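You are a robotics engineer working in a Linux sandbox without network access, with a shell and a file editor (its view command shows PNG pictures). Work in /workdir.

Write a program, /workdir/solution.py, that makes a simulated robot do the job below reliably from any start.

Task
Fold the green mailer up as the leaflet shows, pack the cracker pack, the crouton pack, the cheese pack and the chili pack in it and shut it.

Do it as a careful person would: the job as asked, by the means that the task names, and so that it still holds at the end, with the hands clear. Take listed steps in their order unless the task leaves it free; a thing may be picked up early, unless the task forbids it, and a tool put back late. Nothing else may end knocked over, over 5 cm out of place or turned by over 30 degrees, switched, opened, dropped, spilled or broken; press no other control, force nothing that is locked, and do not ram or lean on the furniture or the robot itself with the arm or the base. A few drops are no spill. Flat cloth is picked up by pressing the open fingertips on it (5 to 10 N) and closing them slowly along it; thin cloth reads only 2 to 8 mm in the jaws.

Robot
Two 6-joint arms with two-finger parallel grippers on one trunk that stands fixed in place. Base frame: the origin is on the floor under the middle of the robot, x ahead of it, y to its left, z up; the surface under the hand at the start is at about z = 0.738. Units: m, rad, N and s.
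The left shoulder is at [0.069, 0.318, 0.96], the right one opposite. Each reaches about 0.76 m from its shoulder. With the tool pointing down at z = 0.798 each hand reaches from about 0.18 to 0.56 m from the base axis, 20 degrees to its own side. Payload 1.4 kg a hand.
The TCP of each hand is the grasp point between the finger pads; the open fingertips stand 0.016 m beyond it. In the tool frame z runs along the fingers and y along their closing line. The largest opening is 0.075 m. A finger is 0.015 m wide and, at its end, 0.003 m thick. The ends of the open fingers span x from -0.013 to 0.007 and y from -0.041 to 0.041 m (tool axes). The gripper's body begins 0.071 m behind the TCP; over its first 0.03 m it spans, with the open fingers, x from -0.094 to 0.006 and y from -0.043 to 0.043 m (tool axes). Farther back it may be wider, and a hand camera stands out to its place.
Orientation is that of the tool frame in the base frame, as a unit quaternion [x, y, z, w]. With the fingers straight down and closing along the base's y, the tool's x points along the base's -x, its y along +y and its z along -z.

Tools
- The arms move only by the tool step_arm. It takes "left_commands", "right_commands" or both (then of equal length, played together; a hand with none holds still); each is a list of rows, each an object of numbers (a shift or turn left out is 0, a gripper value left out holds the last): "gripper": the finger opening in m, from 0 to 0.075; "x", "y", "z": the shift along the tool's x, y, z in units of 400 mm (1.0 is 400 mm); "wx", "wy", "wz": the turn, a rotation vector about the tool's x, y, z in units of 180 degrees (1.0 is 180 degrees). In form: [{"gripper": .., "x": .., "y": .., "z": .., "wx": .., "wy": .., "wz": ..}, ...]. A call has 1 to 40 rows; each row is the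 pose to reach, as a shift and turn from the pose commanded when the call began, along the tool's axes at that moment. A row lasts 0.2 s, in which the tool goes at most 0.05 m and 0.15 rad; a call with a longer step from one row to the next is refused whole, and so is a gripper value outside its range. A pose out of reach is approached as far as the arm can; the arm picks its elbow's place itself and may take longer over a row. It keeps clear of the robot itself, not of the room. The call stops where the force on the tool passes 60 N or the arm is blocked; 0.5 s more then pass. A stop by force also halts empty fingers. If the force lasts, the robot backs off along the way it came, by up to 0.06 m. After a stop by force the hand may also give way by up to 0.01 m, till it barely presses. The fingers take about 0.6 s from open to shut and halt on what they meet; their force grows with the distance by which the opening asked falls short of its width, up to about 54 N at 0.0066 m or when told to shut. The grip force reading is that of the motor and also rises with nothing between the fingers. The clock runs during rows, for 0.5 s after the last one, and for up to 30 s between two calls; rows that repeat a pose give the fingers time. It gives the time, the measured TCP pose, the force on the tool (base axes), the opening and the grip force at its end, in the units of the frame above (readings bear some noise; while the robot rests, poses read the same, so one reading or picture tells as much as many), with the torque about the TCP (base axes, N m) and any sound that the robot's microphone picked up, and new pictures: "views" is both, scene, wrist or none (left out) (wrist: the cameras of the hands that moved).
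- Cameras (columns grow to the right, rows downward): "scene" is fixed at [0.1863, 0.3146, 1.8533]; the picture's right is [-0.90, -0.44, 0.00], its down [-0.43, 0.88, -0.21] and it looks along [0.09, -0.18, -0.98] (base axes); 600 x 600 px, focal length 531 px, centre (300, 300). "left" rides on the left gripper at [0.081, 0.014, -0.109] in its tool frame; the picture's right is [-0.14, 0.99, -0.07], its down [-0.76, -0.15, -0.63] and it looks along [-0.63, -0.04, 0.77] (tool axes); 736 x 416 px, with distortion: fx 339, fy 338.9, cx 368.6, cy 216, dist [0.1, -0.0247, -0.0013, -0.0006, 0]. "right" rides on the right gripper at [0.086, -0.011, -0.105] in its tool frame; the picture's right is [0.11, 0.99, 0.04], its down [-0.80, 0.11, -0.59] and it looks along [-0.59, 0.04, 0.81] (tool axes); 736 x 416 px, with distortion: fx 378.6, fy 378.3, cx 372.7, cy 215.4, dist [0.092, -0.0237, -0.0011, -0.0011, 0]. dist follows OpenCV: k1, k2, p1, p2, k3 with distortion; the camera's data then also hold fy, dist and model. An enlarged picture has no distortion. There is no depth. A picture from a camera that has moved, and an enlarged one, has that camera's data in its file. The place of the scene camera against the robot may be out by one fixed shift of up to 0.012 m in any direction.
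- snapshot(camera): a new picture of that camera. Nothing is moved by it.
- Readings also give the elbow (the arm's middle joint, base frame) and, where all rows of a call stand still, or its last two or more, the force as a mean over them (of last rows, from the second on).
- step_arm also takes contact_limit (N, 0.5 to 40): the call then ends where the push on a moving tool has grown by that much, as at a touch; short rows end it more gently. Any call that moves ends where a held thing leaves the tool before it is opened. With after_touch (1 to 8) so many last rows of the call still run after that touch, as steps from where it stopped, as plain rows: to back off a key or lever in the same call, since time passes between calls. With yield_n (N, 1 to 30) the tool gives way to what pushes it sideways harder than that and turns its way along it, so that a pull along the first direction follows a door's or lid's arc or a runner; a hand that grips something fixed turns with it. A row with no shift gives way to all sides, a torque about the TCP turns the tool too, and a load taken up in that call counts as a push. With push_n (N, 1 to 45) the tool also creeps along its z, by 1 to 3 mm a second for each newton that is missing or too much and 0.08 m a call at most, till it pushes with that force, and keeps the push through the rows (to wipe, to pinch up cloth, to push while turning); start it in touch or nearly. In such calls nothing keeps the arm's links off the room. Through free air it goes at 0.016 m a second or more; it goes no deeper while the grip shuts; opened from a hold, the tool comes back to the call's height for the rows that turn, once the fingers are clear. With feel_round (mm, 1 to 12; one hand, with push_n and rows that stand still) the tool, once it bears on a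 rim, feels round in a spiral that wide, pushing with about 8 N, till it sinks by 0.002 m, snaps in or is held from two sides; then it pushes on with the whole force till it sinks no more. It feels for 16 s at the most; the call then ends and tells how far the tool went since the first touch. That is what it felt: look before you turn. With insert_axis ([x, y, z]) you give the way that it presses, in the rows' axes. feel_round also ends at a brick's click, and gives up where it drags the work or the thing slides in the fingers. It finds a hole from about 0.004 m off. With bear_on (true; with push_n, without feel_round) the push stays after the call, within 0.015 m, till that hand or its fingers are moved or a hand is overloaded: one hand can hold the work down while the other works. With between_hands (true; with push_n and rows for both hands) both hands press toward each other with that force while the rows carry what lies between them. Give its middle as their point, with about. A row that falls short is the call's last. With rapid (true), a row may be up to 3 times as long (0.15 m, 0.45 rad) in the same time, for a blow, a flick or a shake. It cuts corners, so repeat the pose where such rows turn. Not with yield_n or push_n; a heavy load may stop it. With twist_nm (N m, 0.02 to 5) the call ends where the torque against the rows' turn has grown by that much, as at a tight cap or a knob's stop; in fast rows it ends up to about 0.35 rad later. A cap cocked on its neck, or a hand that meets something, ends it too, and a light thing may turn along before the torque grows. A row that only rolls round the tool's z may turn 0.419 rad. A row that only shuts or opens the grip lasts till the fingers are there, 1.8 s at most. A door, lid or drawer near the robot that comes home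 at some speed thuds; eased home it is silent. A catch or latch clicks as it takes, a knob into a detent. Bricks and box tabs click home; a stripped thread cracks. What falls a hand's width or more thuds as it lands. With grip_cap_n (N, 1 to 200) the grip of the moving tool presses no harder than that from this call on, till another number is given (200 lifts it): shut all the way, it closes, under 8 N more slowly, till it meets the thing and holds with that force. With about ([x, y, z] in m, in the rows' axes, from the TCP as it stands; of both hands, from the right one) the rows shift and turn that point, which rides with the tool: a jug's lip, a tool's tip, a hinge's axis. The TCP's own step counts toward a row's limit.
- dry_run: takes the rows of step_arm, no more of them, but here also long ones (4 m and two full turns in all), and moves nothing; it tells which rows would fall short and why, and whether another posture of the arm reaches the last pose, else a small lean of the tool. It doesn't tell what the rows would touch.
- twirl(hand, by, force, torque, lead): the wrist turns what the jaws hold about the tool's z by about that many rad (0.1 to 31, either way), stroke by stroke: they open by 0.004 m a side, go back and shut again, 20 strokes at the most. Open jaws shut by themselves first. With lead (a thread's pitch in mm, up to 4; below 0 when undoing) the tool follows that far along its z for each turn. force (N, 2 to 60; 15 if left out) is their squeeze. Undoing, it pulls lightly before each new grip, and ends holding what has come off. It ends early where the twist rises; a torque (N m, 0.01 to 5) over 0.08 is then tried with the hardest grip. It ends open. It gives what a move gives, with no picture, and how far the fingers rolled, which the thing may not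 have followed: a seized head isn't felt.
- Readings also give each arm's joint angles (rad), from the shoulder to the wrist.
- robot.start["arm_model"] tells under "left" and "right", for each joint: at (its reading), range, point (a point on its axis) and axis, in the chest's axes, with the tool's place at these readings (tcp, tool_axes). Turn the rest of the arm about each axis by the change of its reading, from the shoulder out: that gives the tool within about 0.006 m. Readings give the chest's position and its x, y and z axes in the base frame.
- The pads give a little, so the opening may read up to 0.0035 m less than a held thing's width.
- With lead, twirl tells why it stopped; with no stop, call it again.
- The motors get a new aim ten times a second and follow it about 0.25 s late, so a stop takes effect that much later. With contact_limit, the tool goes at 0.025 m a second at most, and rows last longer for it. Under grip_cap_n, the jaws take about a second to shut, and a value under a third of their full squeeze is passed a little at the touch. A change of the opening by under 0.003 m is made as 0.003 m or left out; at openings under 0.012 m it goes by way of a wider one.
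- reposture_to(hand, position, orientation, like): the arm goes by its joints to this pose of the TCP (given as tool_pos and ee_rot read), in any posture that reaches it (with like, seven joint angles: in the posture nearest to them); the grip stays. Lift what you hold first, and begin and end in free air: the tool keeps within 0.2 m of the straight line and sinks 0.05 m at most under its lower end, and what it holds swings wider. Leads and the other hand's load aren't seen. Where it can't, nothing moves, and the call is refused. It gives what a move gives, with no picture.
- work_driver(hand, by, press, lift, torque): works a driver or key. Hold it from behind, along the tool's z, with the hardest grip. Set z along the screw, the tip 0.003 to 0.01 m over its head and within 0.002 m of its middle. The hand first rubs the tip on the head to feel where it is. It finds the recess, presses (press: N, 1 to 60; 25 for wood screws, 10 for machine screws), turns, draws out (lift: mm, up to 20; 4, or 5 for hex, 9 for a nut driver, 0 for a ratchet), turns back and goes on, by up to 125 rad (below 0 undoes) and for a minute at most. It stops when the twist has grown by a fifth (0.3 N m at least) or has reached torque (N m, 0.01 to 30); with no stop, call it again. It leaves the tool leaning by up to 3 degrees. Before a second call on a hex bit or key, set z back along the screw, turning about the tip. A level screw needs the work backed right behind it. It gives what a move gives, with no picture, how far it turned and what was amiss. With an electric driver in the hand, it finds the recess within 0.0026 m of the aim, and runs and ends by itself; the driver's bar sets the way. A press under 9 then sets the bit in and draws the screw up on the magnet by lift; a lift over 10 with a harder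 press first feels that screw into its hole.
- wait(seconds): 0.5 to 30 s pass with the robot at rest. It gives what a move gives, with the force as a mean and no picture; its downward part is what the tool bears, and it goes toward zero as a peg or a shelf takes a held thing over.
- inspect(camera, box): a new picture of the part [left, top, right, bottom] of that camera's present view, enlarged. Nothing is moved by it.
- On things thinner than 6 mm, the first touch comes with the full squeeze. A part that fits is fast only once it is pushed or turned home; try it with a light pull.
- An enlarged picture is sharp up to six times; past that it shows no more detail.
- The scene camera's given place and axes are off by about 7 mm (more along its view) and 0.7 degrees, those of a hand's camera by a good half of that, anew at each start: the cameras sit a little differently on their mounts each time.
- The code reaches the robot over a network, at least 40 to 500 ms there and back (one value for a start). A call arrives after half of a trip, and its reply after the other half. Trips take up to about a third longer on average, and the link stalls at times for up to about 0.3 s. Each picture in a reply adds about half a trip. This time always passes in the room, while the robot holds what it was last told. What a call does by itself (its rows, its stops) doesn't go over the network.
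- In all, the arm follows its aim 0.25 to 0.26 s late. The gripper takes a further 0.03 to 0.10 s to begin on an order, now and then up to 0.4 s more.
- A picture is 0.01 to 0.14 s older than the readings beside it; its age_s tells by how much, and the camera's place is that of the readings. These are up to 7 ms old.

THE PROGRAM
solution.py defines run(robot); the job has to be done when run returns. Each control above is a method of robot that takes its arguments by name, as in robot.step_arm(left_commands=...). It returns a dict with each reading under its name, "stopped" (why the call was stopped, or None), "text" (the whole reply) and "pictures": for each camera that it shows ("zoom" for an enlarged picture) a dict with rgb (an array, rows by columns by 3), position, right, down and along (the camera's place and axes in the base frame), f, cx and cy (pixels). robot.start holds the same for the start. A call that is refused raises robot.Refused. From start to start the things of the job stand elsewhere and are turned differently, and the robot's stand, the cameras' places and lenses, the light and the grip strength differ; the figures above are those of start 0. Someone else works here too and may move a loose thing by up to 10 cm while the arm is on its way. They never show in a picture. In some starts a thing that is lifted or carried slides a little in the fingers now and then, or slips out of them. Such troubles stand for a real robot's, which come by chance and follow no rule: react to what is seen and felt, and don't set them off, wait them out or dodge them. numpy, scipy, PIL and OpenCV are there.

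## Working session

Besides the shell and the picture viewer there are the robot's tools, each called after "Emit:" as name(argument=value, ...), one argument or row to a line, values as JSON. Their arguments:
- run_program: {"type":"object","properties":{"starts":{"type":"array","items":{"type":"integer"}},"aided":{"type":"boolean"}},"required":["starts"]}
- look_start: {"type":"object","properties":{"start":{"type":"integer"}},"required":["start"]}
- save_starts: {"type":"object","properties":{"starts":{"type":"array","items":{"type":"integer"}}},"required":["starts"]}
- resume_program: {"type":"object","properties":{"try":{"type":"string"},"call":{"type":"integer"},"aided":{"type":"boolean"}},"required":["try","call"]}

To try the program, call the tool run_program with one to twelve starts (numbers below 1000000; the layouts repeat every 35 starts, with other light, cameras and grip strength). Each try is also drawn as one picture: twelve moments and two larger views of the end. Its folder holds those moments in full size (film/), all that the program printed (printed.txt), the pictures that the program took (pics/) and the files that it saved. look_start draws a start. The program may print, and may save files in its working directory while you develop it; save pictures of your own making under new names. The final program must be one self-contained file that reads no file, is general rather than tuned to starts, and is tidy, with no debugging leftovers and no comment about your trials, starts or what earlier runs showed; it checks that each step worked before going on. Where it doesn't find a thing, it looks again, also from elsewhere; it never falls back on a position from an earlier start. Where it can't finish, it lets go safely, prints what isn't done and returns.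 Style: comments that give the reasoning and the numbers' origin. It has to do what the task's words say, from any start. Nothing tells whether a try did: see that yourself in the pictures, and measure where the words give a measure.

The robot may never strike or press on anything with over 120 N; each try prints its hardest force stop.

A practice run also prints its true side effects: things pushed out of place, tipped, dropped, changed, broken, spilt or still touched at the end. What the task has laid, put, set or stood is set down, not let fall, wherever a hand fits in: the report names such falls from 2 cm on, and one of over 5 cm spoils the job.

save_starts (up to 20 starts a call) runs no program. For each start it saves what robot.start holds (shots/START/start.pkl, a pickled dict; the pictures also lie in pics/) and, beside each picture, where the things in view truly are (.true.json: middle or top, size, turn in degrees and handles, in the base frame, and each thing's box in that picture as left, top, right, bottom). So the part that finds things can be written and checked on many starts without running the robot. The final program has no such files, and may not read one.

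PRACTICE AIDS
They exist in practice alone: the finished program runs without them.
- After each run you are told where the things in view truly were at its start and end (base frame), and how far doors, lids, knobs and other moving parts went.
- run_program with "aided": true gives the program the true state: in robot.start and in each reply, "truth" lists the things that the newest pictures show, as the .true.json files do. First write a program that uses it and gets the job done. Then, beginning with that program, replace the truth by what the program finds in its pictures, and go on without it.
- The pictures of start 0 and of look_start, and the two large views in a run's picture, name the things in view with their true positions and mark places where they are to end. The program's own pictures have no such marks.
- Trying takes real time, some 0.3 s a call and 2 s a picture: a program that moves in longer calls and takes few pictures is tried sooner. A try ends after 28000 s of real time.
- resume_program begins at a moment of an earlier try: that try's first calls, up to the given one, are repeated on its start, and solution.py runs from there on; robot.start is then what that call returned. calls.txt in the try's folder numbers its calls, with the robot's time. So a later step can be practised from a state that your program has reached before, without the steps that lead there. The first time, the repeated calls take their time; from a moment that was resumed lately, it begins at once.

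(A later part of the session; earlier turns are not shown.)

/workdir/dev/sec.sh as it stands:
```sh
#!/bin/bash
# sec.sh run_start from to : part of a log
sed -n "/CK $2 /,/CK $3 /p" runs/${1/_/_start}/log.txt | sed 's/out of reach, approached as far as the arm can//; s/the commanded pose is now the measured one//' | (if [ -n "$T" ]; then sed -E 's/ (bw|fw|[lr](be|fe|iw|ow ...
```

View /workdir/tmp/z.png

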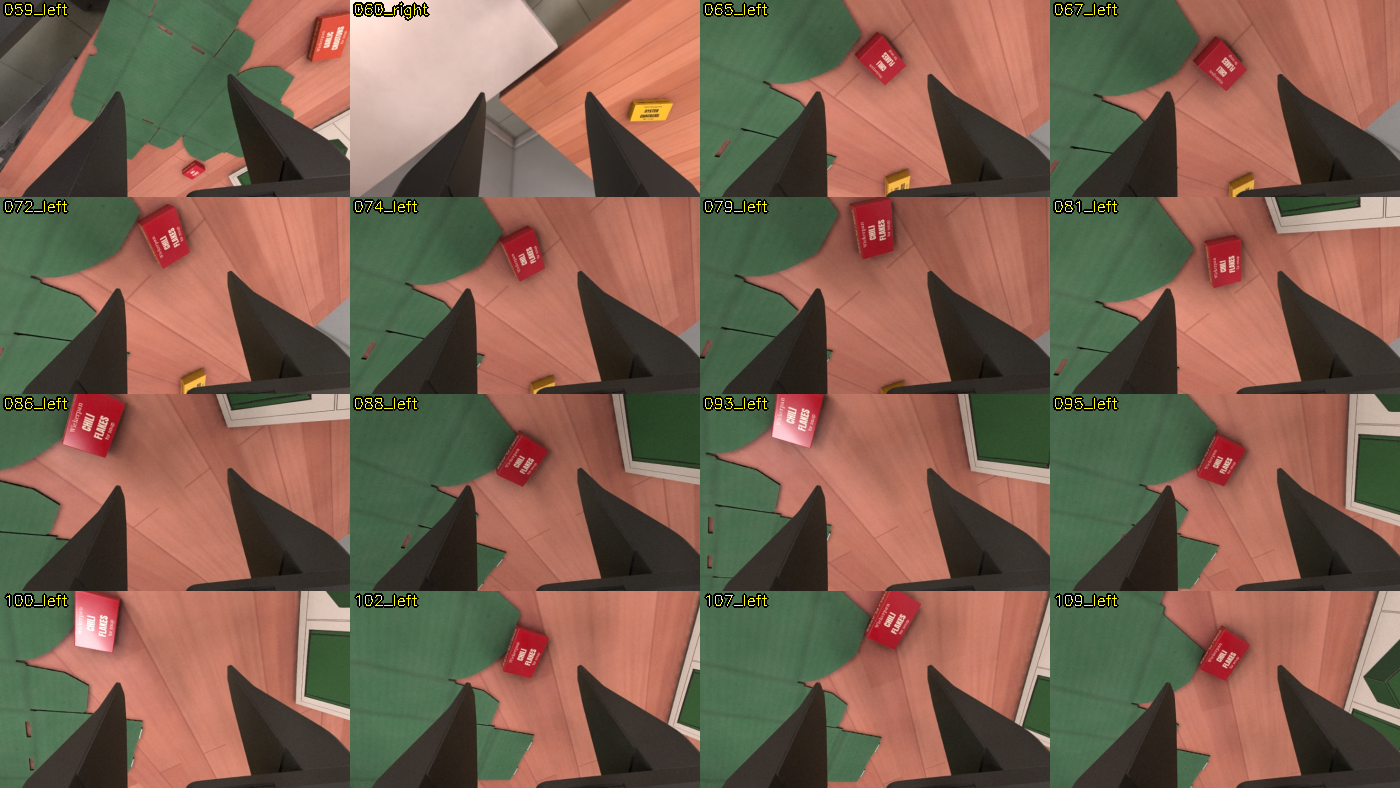

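```bash
cd /workdir && K='[lr](be|fe|iw|ow|wt)' V='pinch|let_go|back_wall:2|roll' W=110 bash dev/sec.sh 061_0 lsR lw | head -26;  K='[lr](be|fe|iw|ow|wt)' W=110; grep -E "pin_ears|ease_back" runs/052*/log.txt | cut -c1-90; K='l(be|fe|iw|ow|wt)' V='let_go|move' bash dev/sec.sh 061_0 lw tray; T=1 V='approach|pick|LOOK' bash dev/sec.sh 061_0 tray packed | awk '{k=$2; if(k==p){l=$0} else {if(l!="")print l; l=""; print} p=k}' | cut -c1-100
```

```text
CK lsR #462 t=1045 est(367.4 -5.3 -90.9) d(-8.4 0.3 -0.6 -0.1) tilt0 fw=81/78 
REAL lsR 84
LOOK 1.1s #465 t=1047 est(365.3 -5.8 -91.1) d(-6.3 0.8 -0.6 0.1) tilt0 fw=81/80 
 #481 back_wall:32 l tip[-99 66 48] off[1 0 2] w2 F[0.4 1.8 -6.4] d(0 -7 0)
 #488 back_wall:32 l tip[-100 29 28] off[0 3 3] w2 F[0.4 0.4 -4.7] d(-1 -6 -1)
 #495 back_wall:32 l tip[-100 20 33] off[0 -4 10] w2 F[1.3 6. -11.1] d(-3 4 -1) TILT9
 #496 pin_ears:12 r tip[96 35 20] off[-3 -1 9] w30 F[-1.8 6.2 -18.8] d(-5 11 2) TILT4
 #497 ease_back:13 r tip[96 36 21] off[-3 0 6] w30 F[-1. 3.8 -16.6] d(-5 11 2) TILT4
 #498 ease_back:13 r tip[96 35 21] off[-3 1 3] w30 F[-0.6 2.5 -15. ] d(-5 11 2) TILT4
 #499 ease_back:13 r tip[96 35 20] off[-3 0 -1] w30 F[0.2 0.2 -11.4] d(-5 11 1) TILT4
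 #500 ease_back:13 r tip[97 31 19] off[-2 -3 -6] w30 F[0.7 -0.1 -9.2] d(-4 9 1) TILT4
 #501 ease_back:13 r tip[100 26 19] off[1 -6 -9] w30 F[1. -0.6 -7.2] d(-2 7 -1) TILT4
 #502 ease_back:13 r tip[100 26 18] off[1 -7 -7] w30 F[0.6 0.6 -8.6] d(-2 7 -1) TILT4
 #503 ease_back:13 r tip[100 26 18] off[1 -7 -5] w30 F[0.2 1.6 -9.6] d(-2 7 -1) TILT4
 #504 ease_back:13 r tip[100 27 18] off[1 -7 -4] w30 F[-0.2 2.4 -10.6] d(-2 7 -1) TILT4
 #505 ease_back:13 l tip[-101 22 24] off[-1 -2 0] w2 F[0.2 1. -4.7] d(-2 6 -1) TILT3
 #506 ease_back:13 l tip[-101 21 21] off[-1 -4 -5] w2 F[-0.2 0. -2.5] d(-2 3 -1)
 #507 ease_back:13 l tip[-100 24 22] off[0 -2 -5] w2 F[-0.4 -1.2 -1.6] d(-1 5 -1)
 #508 ease_back:13 l tip[-100 26 24] off[0 -1 -4] w2 F[-0.2 -0.6 -2.6] d(-1 5 -2)
 #509 ease_back:13 l tip[-100 26 26] off[0 -2 -4] w2 F[-0.2 -0.2 -3.1] d(-1 5 -1)
 #510 ease_back:13 l tip[-100 27 28] off[0 -2 -3] w2 F[-0.2 -0.3 -2.8] d(-1 5 -1)
 #511 ease_back:13 l tip[-99 28 30] off[1 -2 -3] w2 F[-0.2 0. -3.6] d(-1 5 -1)
 #512 ease_back:13 l tip[-100 29 32] off[0 -2 -2] w2 F[-0.1 0. -3.6] d(-1 5 -1)
LOOK 0.5s #518 t=1146 est(402.9 2.9 -93.4) d(-4.9 2.1 -0.6 1.4) tilt0 fw=88/64 bw=81/77 l=-1/0 rlw=-1/0 
LOOK 1.1s #525 t=1157 est(401.7 2.2 -91.4) d(-6.7 1.8 -0.6 0.4) tilt0 fw=81/65 bw=?/45 
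 #540 back_wall:32 l tip[-101 27 23] off[-1 1 -3] w2 F[-0.3 -2. -1.7] d(-1 -3 1)
 #359 pin_ears:12 r tip[101 37 16] off[2 1 5] w30 F[-1.5 1.9 -13. ] d(-2 3 3) bw=92 lbe=88
 #360 ease_back:13 r tip[101 37 16] off[2 1 2] w30 F[-0.9 0.2 -11.4] d(-2 3 3) bw=92 lbe=8
 #361 ease_back:13 r tip[101 36 16] off[2 2 -2] w30 F[-0.3 -1.7 -9.4] d(-2 3 3) bw=92 lbe=
 #362 ease_back:13 r tip[101 34 16] off[2 -1 -6] w30 F[0.4 -2.8 -6.3] d(-1 2 3) bw=92 lbe=
 #363 ease_back:13 r tip[101 31 16] off[2 -3 -9] w30 F[1.1 -3.6 -4.1] d(-1 2 3) bw=92 lbe=
 #364 ease_back:13 l tip[-102 21 22] off[-2 -3 -3] w2 F[-0.1 -0.7 -2.2] d(-1 2 3) bw=91 lb
 #365 ease_back:13 l tip[-102 23 24] off[-2 -2 -3] w2 F[-0.1 -0.8 -2.5] d(-1 2 2) bw=89 lb
 #366 ease_back:13 l tip[-102 24 25] off[-2 -2 -3] w2 F[-0.1 -0.8 -2.2] d(-1 2 2) bw=87 lb
 #367 pin_ears:16 r tip[101 27 15] off[2 -6 -10] w2 F[1.3 -3.1 -2. ] d(0 1 1) bw=87 lbe=89
CK lw #592 t=1310 est(419.9 5.7 -88.6) d(1.1 -3.7 -0.6 -0.4) tilt0 fw=87/90 bw=86/90 rfe=?/91 rbe=87/90 row=?/31 rwt=?/37 riw=?/-5 
REAL lw 495
LOOK 0.3s #594 t=1312 est(430.4 1.8 -89.8) d(-9.4 0.2 -0.6 0.8) tilt0 fw=87/90 bw=86/90 l=-1/-8 rfe=?/91 rbe=87/90 row=?/12 rwt=?/64 riw=?/-34 
 #597 roll_side:17 r tip[249 25 38] off[0 0 0] w60 F[0.1 0.1 0.4] d(-0 -9 1) bw=86 riw=1 row=17 rwt=26
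 #598 roll_side:18 r tip[79 32 32] off[-5 7 12] w41 F[-1.2 0. -3.5] d(-3 -6 2) rbe=90 rfe=90 riw=40 row=90 rwt=99
 #599 roll_side:20 r tip[97 25 16] off[-3 0 4] w9 F[-0. 1.6 -14.6] d(-4 -6 2) rbe=90 rfe=90 riw=111 row=90 rwt=69
   > 600 heard: click, click
 #600 roll_side:21 r tip[97 21 9] off[1 -4 -3] w20 F[0.3 1.1 -26.1] d(-2 -6 2) rbe=90 rfe=90 riw=88 row=90 rwt=91
 #601 roll_side:23 r tip[98 27 16] off[-2 2 4] w9 F[-0.8 2.6 -15.4] d(-3 -6 2) rbe=90 rfe=90 riw=89 row=90 rwt=92
LOOK 0.4s #610 t=1359 est(433.3 5.2 -87.7) d(-9.3 -0.2 -0.6 -0.3) tilt0 fw=?/90 bw=?/90 l=?/-3 rfe=90/90 rbe=?/90 row=90/90 rwt=91/90 riw=88/90 rlw=-1
CK tray #611 t=1362 est(433.3 5.2 -87.7) d(-9.3 -0.2 -0.6 -0.3) tilt0 fw=?/90 bw=?/90 l=?/-3 rfe=90/90 rbe=?/90 row=90/90 rwt=91/90 riw=88/90 rlw=-1/0
CK tray #611 t=1362 est(433.3 5.2 -87.7) d(-9.3 -0.2 -0.6 -0.3) tilt0 l=?/-3 rlw=-1/0 
REAL tray 114
 #631 carry:3 l tip[-212 0 89] off[-2 0 1] w46 F[0.4 0.2 -1.6] d(-0 -9 -0)
 #636 carry:3 l tip[-38 24 43] off[-1 0 -1] w46 F[0.4 0.5 -0.6] d(-1 -6 -1)
 #637 set_down:6 l tip[-39 28 28] off[-2 -1 0] w46 F[0.4 0.5 -0.6] d(-1 -6 -1)
 #641 set_down:6 l tip[-35 33 20] off[3 3 8] w46 F[0.7 1.4 -3.3] d(-1 -6 -1)
 #642 set_down:9 l tip[-35 33 18] off[3 3 6] w58 F[0.5 1.1 -2.8] d(-1 -5 -1)
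 #643 set_down:11 l tip[-38 29 41] off[-1 -1 -3] w58 F[0. -0.1 0.5] d(-1 -6 -1)
 #644 stow:23 l tip[-189 1 88] off[1 1 0] w58 F[0.1 -0. -0.3] d(-1 -6 -1)
 #654 carry:3 r tip[211 -1 88] off[1 -1 0] w46 F[-0.2 0. 0.1] d(2 -9 0) rlw=-1
   > 656 stopped in row 8 (right hand): the held thing left the tool; 
 #658 move:46 r tip[41 0 88] off[1 0 0] w0 F[-0.3 0.4 -0.5] d(2 -9 0) rlw=-1
 #658 carry:3 r tip[41 0 88] off[1 0 0] w0 F[-0.3 0.4 -0.5] d(2 -9 0) rlw=-1
   > 671 the right forearm leant on something, up to 9 N
 #671 draw_near:7 r tip[193 27 18] off[3 6 5] w0 F[0.5 -0.1 -3.9] d(-39 -3 14)
 #682 carry:3 r tip[212 -2 84] off[2 -2 -4] w45 F[-0.1 -0.3 2.3] d(-39 -3 14)
 #687 carry:3 r tip[43 22 44] off[0 -2 0] w45 F[0.1 -0. 0.2] d(-2 -7 1)
 #689 set_down:6 r tip[43 30 29] off[0 0 1] w45 F[-0.2 0.5 -0.8] d(-2 -7 1)
 #694 set_down:6 r tip[41 33 15] off[-2 4 7] w45 F[-0.4 1.3 -2.6] d(-1 -6 1)
 #695 set_down:9 r tip[40 36 16] off[-3 6 8] w54 F[-0.5 1.6 -3.5] d(-2 -6 1) TILT1
 #696 set_down:11 r tip[43 29 37] off[0 0 -3] w57 F[0. -0. 0.2] d(-1 -5 1)
 #697 stow:23 r tip[190 1 84] off[0 1 -4] w57 F[0.1 -0.6 1. ] d(-1 -5 1)
 #706 set_down:6 l tip[-534 65 12] off[2 -1 -5] w0 F[-0.2 -0.1 1.6] d(-2 -10 -0)
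 #712 set_down:6 l tip[-536 69 1] off[0 3 8] w0 F[-0.2 0.8 -4.5] d(-2 -10 -0)
 #713 set_down:9 l tip[-522 42 6] off[14 -24 12] w74 F[-1.5 3.9 -9.6] d(-2 -10 -0)
 #714 set_down:11 l tip[-534 64 21] off[2 -2 -5] w75 F[-0.1 0. 1.2] d(-2 -10 -0)
 #726 carry:3 l tip[-208 -27 86] off[2 -2 -2] w58 F[-0.5 0.1 0.8] d(-2 -10 -0)
 #731 carry:3 l tip[-35 -25 37] off[2 -2 1] w58 F[-0.3 0.5 -0.2] d(-1 -7 -0)
 #733 set_down:6 l tip[-38 -19 19] off[-1 -2 -1] w58 F[0.1 0.1 -0.1] d(-1 -7 -0)
 #737 set_down:6 l tip[-37 -17 12] off[0 0 8] w58 F[0.9 1.2 -4.7] d(-1 -7 -0)
 #738 set_down:9 l tip[-37 -18 12] off[0 -1 8] w70 F[1.1 1.4 -5.4] d(-1 -7 -0)
 #739 set_down:11 l tip[-39 -17 31] off[-2 0 -5] w70 F[-0.2 -0.7 2.3] d(-1 -7 -0)
 #740 stow:23 l tip[-191 -24 85] off[-1 1 -3] w70 F[0.3 -0.4 0.5] d(-1 -7 -0)
 #751 carry:3 r tip[211 -27 86] off[1 -2 -2] w49 F[-0.1 0.2 0.4] d(-3 -8 -0)
 #756 carry:3 r tip[38 -28 38] off[1 1 2] w49 F[-0.1 0.4 -0.8] d(-2 -6 0)
 #758 set_down:6 r tip[37 -24 17] off[0 -2 -3] w49 F[-0.1 0.1 0.2] d(-2 -6 0)
 #763 set_down:6 r tip[35 -20 6] off[-2 2 6] w49 F[-0.1 0.6 -2.3] d(-2 -6 0)
 #764 set_down:9 r tip[34 -18 6] off[-3 4 6] w61 F[-0. 0.4 -2.3] d(-1 -5 0)
 #765 set_down:11 r tip[38 -23 26] off[1 -1 -6] w61 F[0.1 -0.9 2.1] d(-1 -6 0)
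 #766 stow:23 r tip[190 -25 85] off[0 0 -3] w61 F[-0.2 -0.4 0.8] d(-1 -6 0)
CK packed #770 t=1650 est(440.0 42.1 -73.6) d(-9.0 0.9 -0.6 -0.4) tilt0 l=-0/-2 
```

```bash
cd /workdir && wc -l src/* && cat src/a_core.py
```

```text
  320 src/a_core.py
  425 src/b_vision.py
  406 src/c_setup.py
  383 src/d_fold.py
   91 src/e_pack.py
  182 src/f_shut.py
 1807 total
"""Folds the green mailer, packs the four packs in it and shuts it.

Lengths are in mm, forces in N and angles in degrees (joint angles in rad).
"""
import re
from contextlib import suppress
from copy import copy
from dataclasses import dataclass, replace
from functools import partial
from itertools import product

import cv2
import numpy as np
from scipy.optimize import least_squares
from scipy.spatial.transform import Rotation

LEFT, RIGHT = -1, 1                    # sides, as the sign of the mailer's X
SIDE_NAME = {LEFT: "left", RIGHT: "right"}
UP = np.array([0.0, 0.0, 1.0])


class Trouble(Exception):
    """A step can't be brought to its end."""


def turn(vector):
    """Rotation matrix of a rotation vector in rad."""
    return cv2.Rodrigues(np.array(vector, float))[0]


def turn_of(matrix):
    """Rotation vector in rad of a rotation matrix."""
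    return Rotation.from_matrix(matrix).as_rotvec()


def rx(angle):
    return turn([np.radians(angle), 0, 0])


def ry(angle):
    return turn([0, np.radians(angle), 0])


def rz(angle):
    return turn([0, 0, np.radians(angle)])


def cos(angle):
    return np.cos(np.radians(angle))


def sin(angle):
    return np.sin(np.radians(angle))


def heading(vector):
    return np.degrees(np.arctan2(vector[1], vector[0]))


def wrap(angle, period=360):
    return (angle + period / 2) % period - period / 2


def downward(camera_heading):
    """Tool axes with the fingers straight down and the camera's side at this heading."""
    return rz(camera_heading) @ np.diag([1.0, -1.0, -1.0])


# ---------------------------------------------------------------- the arms

# Link lengths and joint ranges as in robot.start["arm_model"], the ranges less 2 degrees.
SHOULDER_OUT, UPPER_ARM, FOREARM, WRIST_LINK, ELBOW_BEND = 20.0, 264.0, 252.3, 74.0, 0.2402
WRIST_TO_TIP = np.array([44.0, 0.0, 182.2])
TCP_TO_TIP = np.array([0.0, 0.0, 16.0])
RAIL = np.array([6.0, 0.0, -87.0])     # the edge of the rail that the fingers run on, from the tip
JOINT_LOW = np.array([-2.5, -1.536, 0.33, -1.536, -1.536, -2.059])
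JOINT_HIGH = np.array([2.5, 2.059, 3.054, 1.536, 1.536, 2.059])
# The joints act as springs toward their command (N mm per rad: motor torque over lag), so
# a force at the fingertips is made by commanding the joints that much past where they are.
JOINT_SPRING = np.array([78.0, 75.0, 75.0, 10.5, 10.5, 10.5]) * 1000
# What the readings leave out, with its likely size: the joints' zeros, their flex per metre
# of lever under the hand's weight, and the shift and turn of the shoulder and of the camera.
ERROR_SIZE = np.repeat([0.035, 0.035, 0.03, 0.03, 5.0, 0.012, 3.0, 0.008], 3)


def hand_shape(opening, margin):
    """Corners of the two fingers and of the rail behind them: tool axes, from the tip."""
    def solid(*cuts):
        return np.array([(x, y, z + margin) for z, left, right, near, far in cuts
                         for x in (left - margin, right + margin)
                         for y in (near - margin, far + margin)])

    inner = opening / 2
    finger = solid((0, -5, 6, inner, inner + 3), (-70, -93, 6, inner, inner + 23),
                   (-87, -93, 6, inner, inner + 23))
    return finger, finger * (1, -1, 1), solid((-87, -97, 6, -43, 43), (-104, -97, 6, -43, 43))


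@dataclass
class Aim:
    """Where the middle of the fingertips shall be, and the force they shall exert there."""
    tip: np.ndarray
    axes: np.ndarray
    force: np.ndarray = (0.0, 0.0, 0.0)
    grip: float = 0.0                  # opening
    pace: float = 30.0                 # travel per row of 0.2 s
    swing: bool = False                # go evenly by the joints, not in a straight line
    at: np.ndarray = (0.0, 0.0, 0.0)   # where on the hand the force acts, if not at the tips

    def shifted(self, by, **changes):
        return replace(self, tip=self.tip + by, **changes)


class Arm:
    """Kinematics of one arm, both as the readings have it and as it truly stands."""

    def __init__(self, side):
        self.side, self.name = side, SIDE_NAME[side]
        self.shoulder = np.array([60.0, -300.0 * side, 960.0])
        self.error, self.trim = np.zeros(len(ERROR_SIZE)), np.zeros(6)
        self.read = self.width = self.sent = self.aim = self.adrift = self.lost_at = None

    def chain(self, q, at=(0, 0, 0)):
        """Tip and tool axes as read at joint angles q, and a hand's point's speed per joint."""
        plane = turn([0, 0, q[0]])
        place = self.shoulder + plane[:, 0] * SHOULDER_OUT
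        pivots, spindles = [self.shoulder], [UP] + [plane[:, 1]] * 3
        for length, pitch in ((UPPER_ARM, q[1]), (FOREARM, q[1] + q[2] - ELBOW_BEND),
                              (WRIST_LINK, sum(q[1:4]))):
            pivots.append(place)
            place = place + length * (plane[:, 0] * np.sin(pitch) + UP * np.cos(pitch))
        wrist = plane @ turn([0, sum(q[1:4]), 0]) @ turn([q[4], 0, 0])
        axes = wrist @ turn([0, 0, q[5]])
        tip = place + axes @ WRIST_TO_TIP
        spindles += [wrist[:, 0], wrist[:, 2]]
        return tip, axes, np.cross(spindles, tip + axes @ at - np.array(pivots + [place, place]))

    def solve(self, tip, axes):
        """The inverse of chain. Out of reach, the elbow's angle comes out below its range."""
        wrist = tip - axes @ WRIST_TO_TIP - self.shoulder
        bearing = np.arctan2(wrist[1], wrist[0])
        local = turn([0, 0, -bearing]) @ axes
        pitch = np.arctan2(local[0, 2], local[2, 2]) % (2 * np.pi)
        out = np.hypot(*wrist[:2]) - SHOULDER_OUT - WRIST_LINK * np.sin(pitch)
        up = wrist[2] - WRIST_LINK * np.cos(pitch)
        stretch = (out ** 2 + up ** 2 - UPPER_ARM ** 2 - FOREARM ** 2) / (2 * UPPER_ARM * FOREARM)
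        bend = np.arccos(np.clip(stretch, -1, 1))
        lift = np.arctan2(out, up) - np.arctan2(FOREARM * np.sin(bend),
                                                UPPER_ARM + FOREARM * np.cos(bend))
        elbow = bend + ELBOW_BEND
        return np.array([bearing, lift, elbow, pitch - lift - elbow,
                         -np.arcsin(np.clip(local[1, 2], -1, 1)),
                         np.arctan2(local[1, 0], local[1, 1])])

    def slack(self, q):
        """How far the joints truly stand from their readings q."""
        return self.error[:6] - self.error[6:12] * self.chain(q)[2][:, 2] / 1000

    def place(self, q=None):
        """True tip and tool axes at the readings q (the latest if left out)."""
        q = self.read if q is None else q
        tip, axes, _ = self.chain(q + self.slack(q))
        lean = turn(self.error[15:18])
        return self.shoulder + self.error[12:15] + lean @ (tip - self.shoulder), lean @ axes

    def camera(self, q, position, axes):
        """True place and axes of the hand's camera from those that its picture gives."""
        read_tip, read_axes, _ = self.chain(q)
        tip, tool = self.place(q)
        return (tip + tool @ ((position - read_tip) @ read_axes + self.error[18:21]),
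                tool @ turn(self.error[21:24]) @ read_axes.T @ axes)

    def command(self, aim):
        """Joint angles to command for an aim."""
        lean = turn(self.error[15:18])
        q = self.solve(self.shoulder + (aim.tip - self.shoulder - self.error[12:15]) @ lean,
                       lean.T @ aim.axes)
        return (q - self.slack(q - self.error[:6]) + self.trim
                + self.chain(q, aim.at)[2] @ aim.force / JOINT_SPRING)

    def margin(self, *aims):
        """The least room (rad) that these aims leave to the end of a joint's range."""
        q = np.array([self.command(aim) for aim in aims])
        return min((q - JOINT_LOW).min(), (JOINT_HIGH - q).min())

    def rows_to(self, aim):
        """How many rows the way from the present aim to this one takes."""
        q0, q1 = self.command(self.aim), self.command(aim)
        (tip0, axes0, _), (tip1, axes1, _) = self.chain(q0), self.chain(q1)
        angle = max(np.linalg.norm(turn_of(axes0.T @ axes1)), np.abs(q1 - q0).max() / 1.5)
        return int(max(np.linalg.norm(tip1 - tip0) / aim.pace, angle / 0.12)) + 1

    def between(self, aim, share):
        """The TCP pose to send at this share of the way from the present aim to this one."""
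        old = self.aim
        if aim.swing:
            q = (1 - share) * self.command(old) + share * self.command(aim)
        else:
            q = self.command(Aim(old.tip + share * (aim.tip - old.tip),
                                 old.axes @ turn(share * turn_of(old.axes.T @ aim.axes)),
                                 old.force + share * np.subtract(aim.force, old.force),
                                 at=old.at + share * np.subtract(aim.at, old.at)))
        tip, axes, _ = self.chain(np.clip(q, JOINT_LOW, JOINT_HIGH))
        return tip - axes @ TCP_TO_TIP, axes


class Rig:
    """The robot, moved by aims. Rows are relative, so it keeps count of what it has sent."""

    def __init__(self, robot):
        self.robot = robot
        self.arms = {side: Arm(side) for side in (LEFT, RIGHT)}
        self.clicks = 0
        self.note(robot.start)
        for arm in self.arms.values():
            self.adopt(arm)

    def note(self, reply):
        self.clicks += str(reply.get("heard")).count("click")
        for arm in self.arms.values():
            axes = Rotation.from_quat(reply[arm.name + "_ee_rot"]).as_matrix()
            tip = 1000 * np.array(reply[arm.name + "_tool_pos"]) + axes @ TCP_TO_TIP
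            arm.read, arm.width = arm.solve(tip, axes), 1000 * reply[arm.name + "_width"]
        return reply

    @staticmethod
    def adopt(arm, q=None):
        """Takes the joint angles q, or else those at which the arm stands, as its command."""
        arm.aim = Aim(*arm.place(q), grip=arm.aim.grip if arm.aim else arm.width)
        arm.trim *= 0
        arm.sent, arm.adrift = arm.between(arm.aim, 1), True

    def anchor(self, side):
        """In free air, command the present aim outright, which puts the count right."""
        arm = self.arms[side]
        try:
            if arm.adrift:
                self.note(self.robot.reposture_to(
                    hand=arm.name, position=(arm.sent[0] / 1000).tolist(),
                    orientation=Rotation.from_matrix(arm.sent[1]).as_quat().tolist()))
            arm.adrift = False
        except self.robot.Refused:
            pass

    def settle(self, side):
        """Friction and weight leave a free hand up to 7 mm off its aim; this trims that out."""
        arm = self.arms[side]
        for _ in range(3):
            if np.linalg.norm(arm.place()[0] - arm.aim.tip) < 1.5:
                break
            arm.trim = np.clip(arm.command(arm.aim) - arm.read, -0.025, 0.025)
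            self.go(side, arm.aim)

    def wait(self, seconds):
        self.note(self.robot.wait(seconds=seconds))

    def go(self, side, *aims, **options):
        return self.move({side: aims}, **options)

    def move(self, paths, **options):
        """Leads the hands through their lists of aims, in step. False if they were stopped."""
        arms = [self.arms[side] for side in paths]
        track, stages = [[(*arm.sent, arm.aim.grip) for arm in arms]], [0]
        for i in range(max(map(len, paths.values()))):
            pairs = [(arm, paths[arm.side][min(i, len(paths[arm.side]) - 1)]) for arm in arms]
            for arm, aim in pairs:
                arm.trim *= not aim.swing
            least = max(arm.rows_to(aim) for arm, aim in pairs)
            for count in range(least, 4 * least + 4):
                leg = [[(*arm.between(aim, k / count), aim.grip) for arm, aim in pairs]
                       for k in range(1, count + 1)]
                # A row may go 50 mm and 0.15 rad.
                if all(np.linalg.norm(b[0] - a[0]) < 48 and np.trace(a[1].T @ b[1]) > 2.979
                       for old, new in zip(track[-1:] + leg, leg) for a, b in zip(old, new)):
                    break
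            else:
                raise Trouble("an arm has no smooth way to where it is needed")
            track += leg
            stages += [i] * count
            for arm, aim in pairs:
                arm.aim = replace(aim, swing=False)
        for first in range(1, len(track), 40):
            commands = {}
            for arm, poses in zip(arms, zip(*track[first:first + 40])):
                start, frame = arm.sent
                commands[arm.name + "_commands"] = [
                    dict(zip(("x", "y", "z", "wx", "wy", "wz", "gripper"), map(float, (
                        *(tcp - start) @ frame / 400, *turn_of(frame.T @ axes) / np.pi,
                        np.clip(grip, 0, 75) / 1000)))) for tcp, axes, grip in poses]
                arm.sent = poses[-1][:2]
            reply = self.note(self.robot.step_arm(**commands, **options))
            # After a stop the command is where the arm stands; after a row that would meet the
            # robot itself, it is about that row.
            short = re.search(r"out of reach[^:]*: rows? (\d+)", reply["text"])
            if short or reply["stopped"]:
                for arm, (tcp, axes, _) in zip(arms, track[first + int(short[1]) - 2 if short else 0]):
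                    self.adopt(arm, short and arm.solve(tcp + axes @ TCP_TO_TIP, axes))
                    self.anchor(arm.side)
                # The robot stops where it loses a thing, or where a panel slides off one finger.
                row = re.search(r"stopped in row (\d+).*left the tool", reply["text"])
                if not row:
                    return False
                for arm in arms:
                    arm.lost_at = arm.place()[0]
                stage = stages[first + int(row[1]) - 1]
                return self.move({side: path[stage:] or path[-1:] for side, path in paths.items()},
                                 **options)
        return True

    def view(self, side, box=None):
        """A picture by that hand's camera, or the enlarged part box of it."""
        arm = self.arms[side]
        if box is None:
            return View(self.robot.snapshot(camera=arm.name)["pictures"][arm.name], arm)
        return View(self.robot.inspect(camera=arm.name, box=box)["pictures"]["zoom"], arm)

    def overview(self):
        return View(self.robot.snapshot(camera="scene")["pictures"]["scene"])
```

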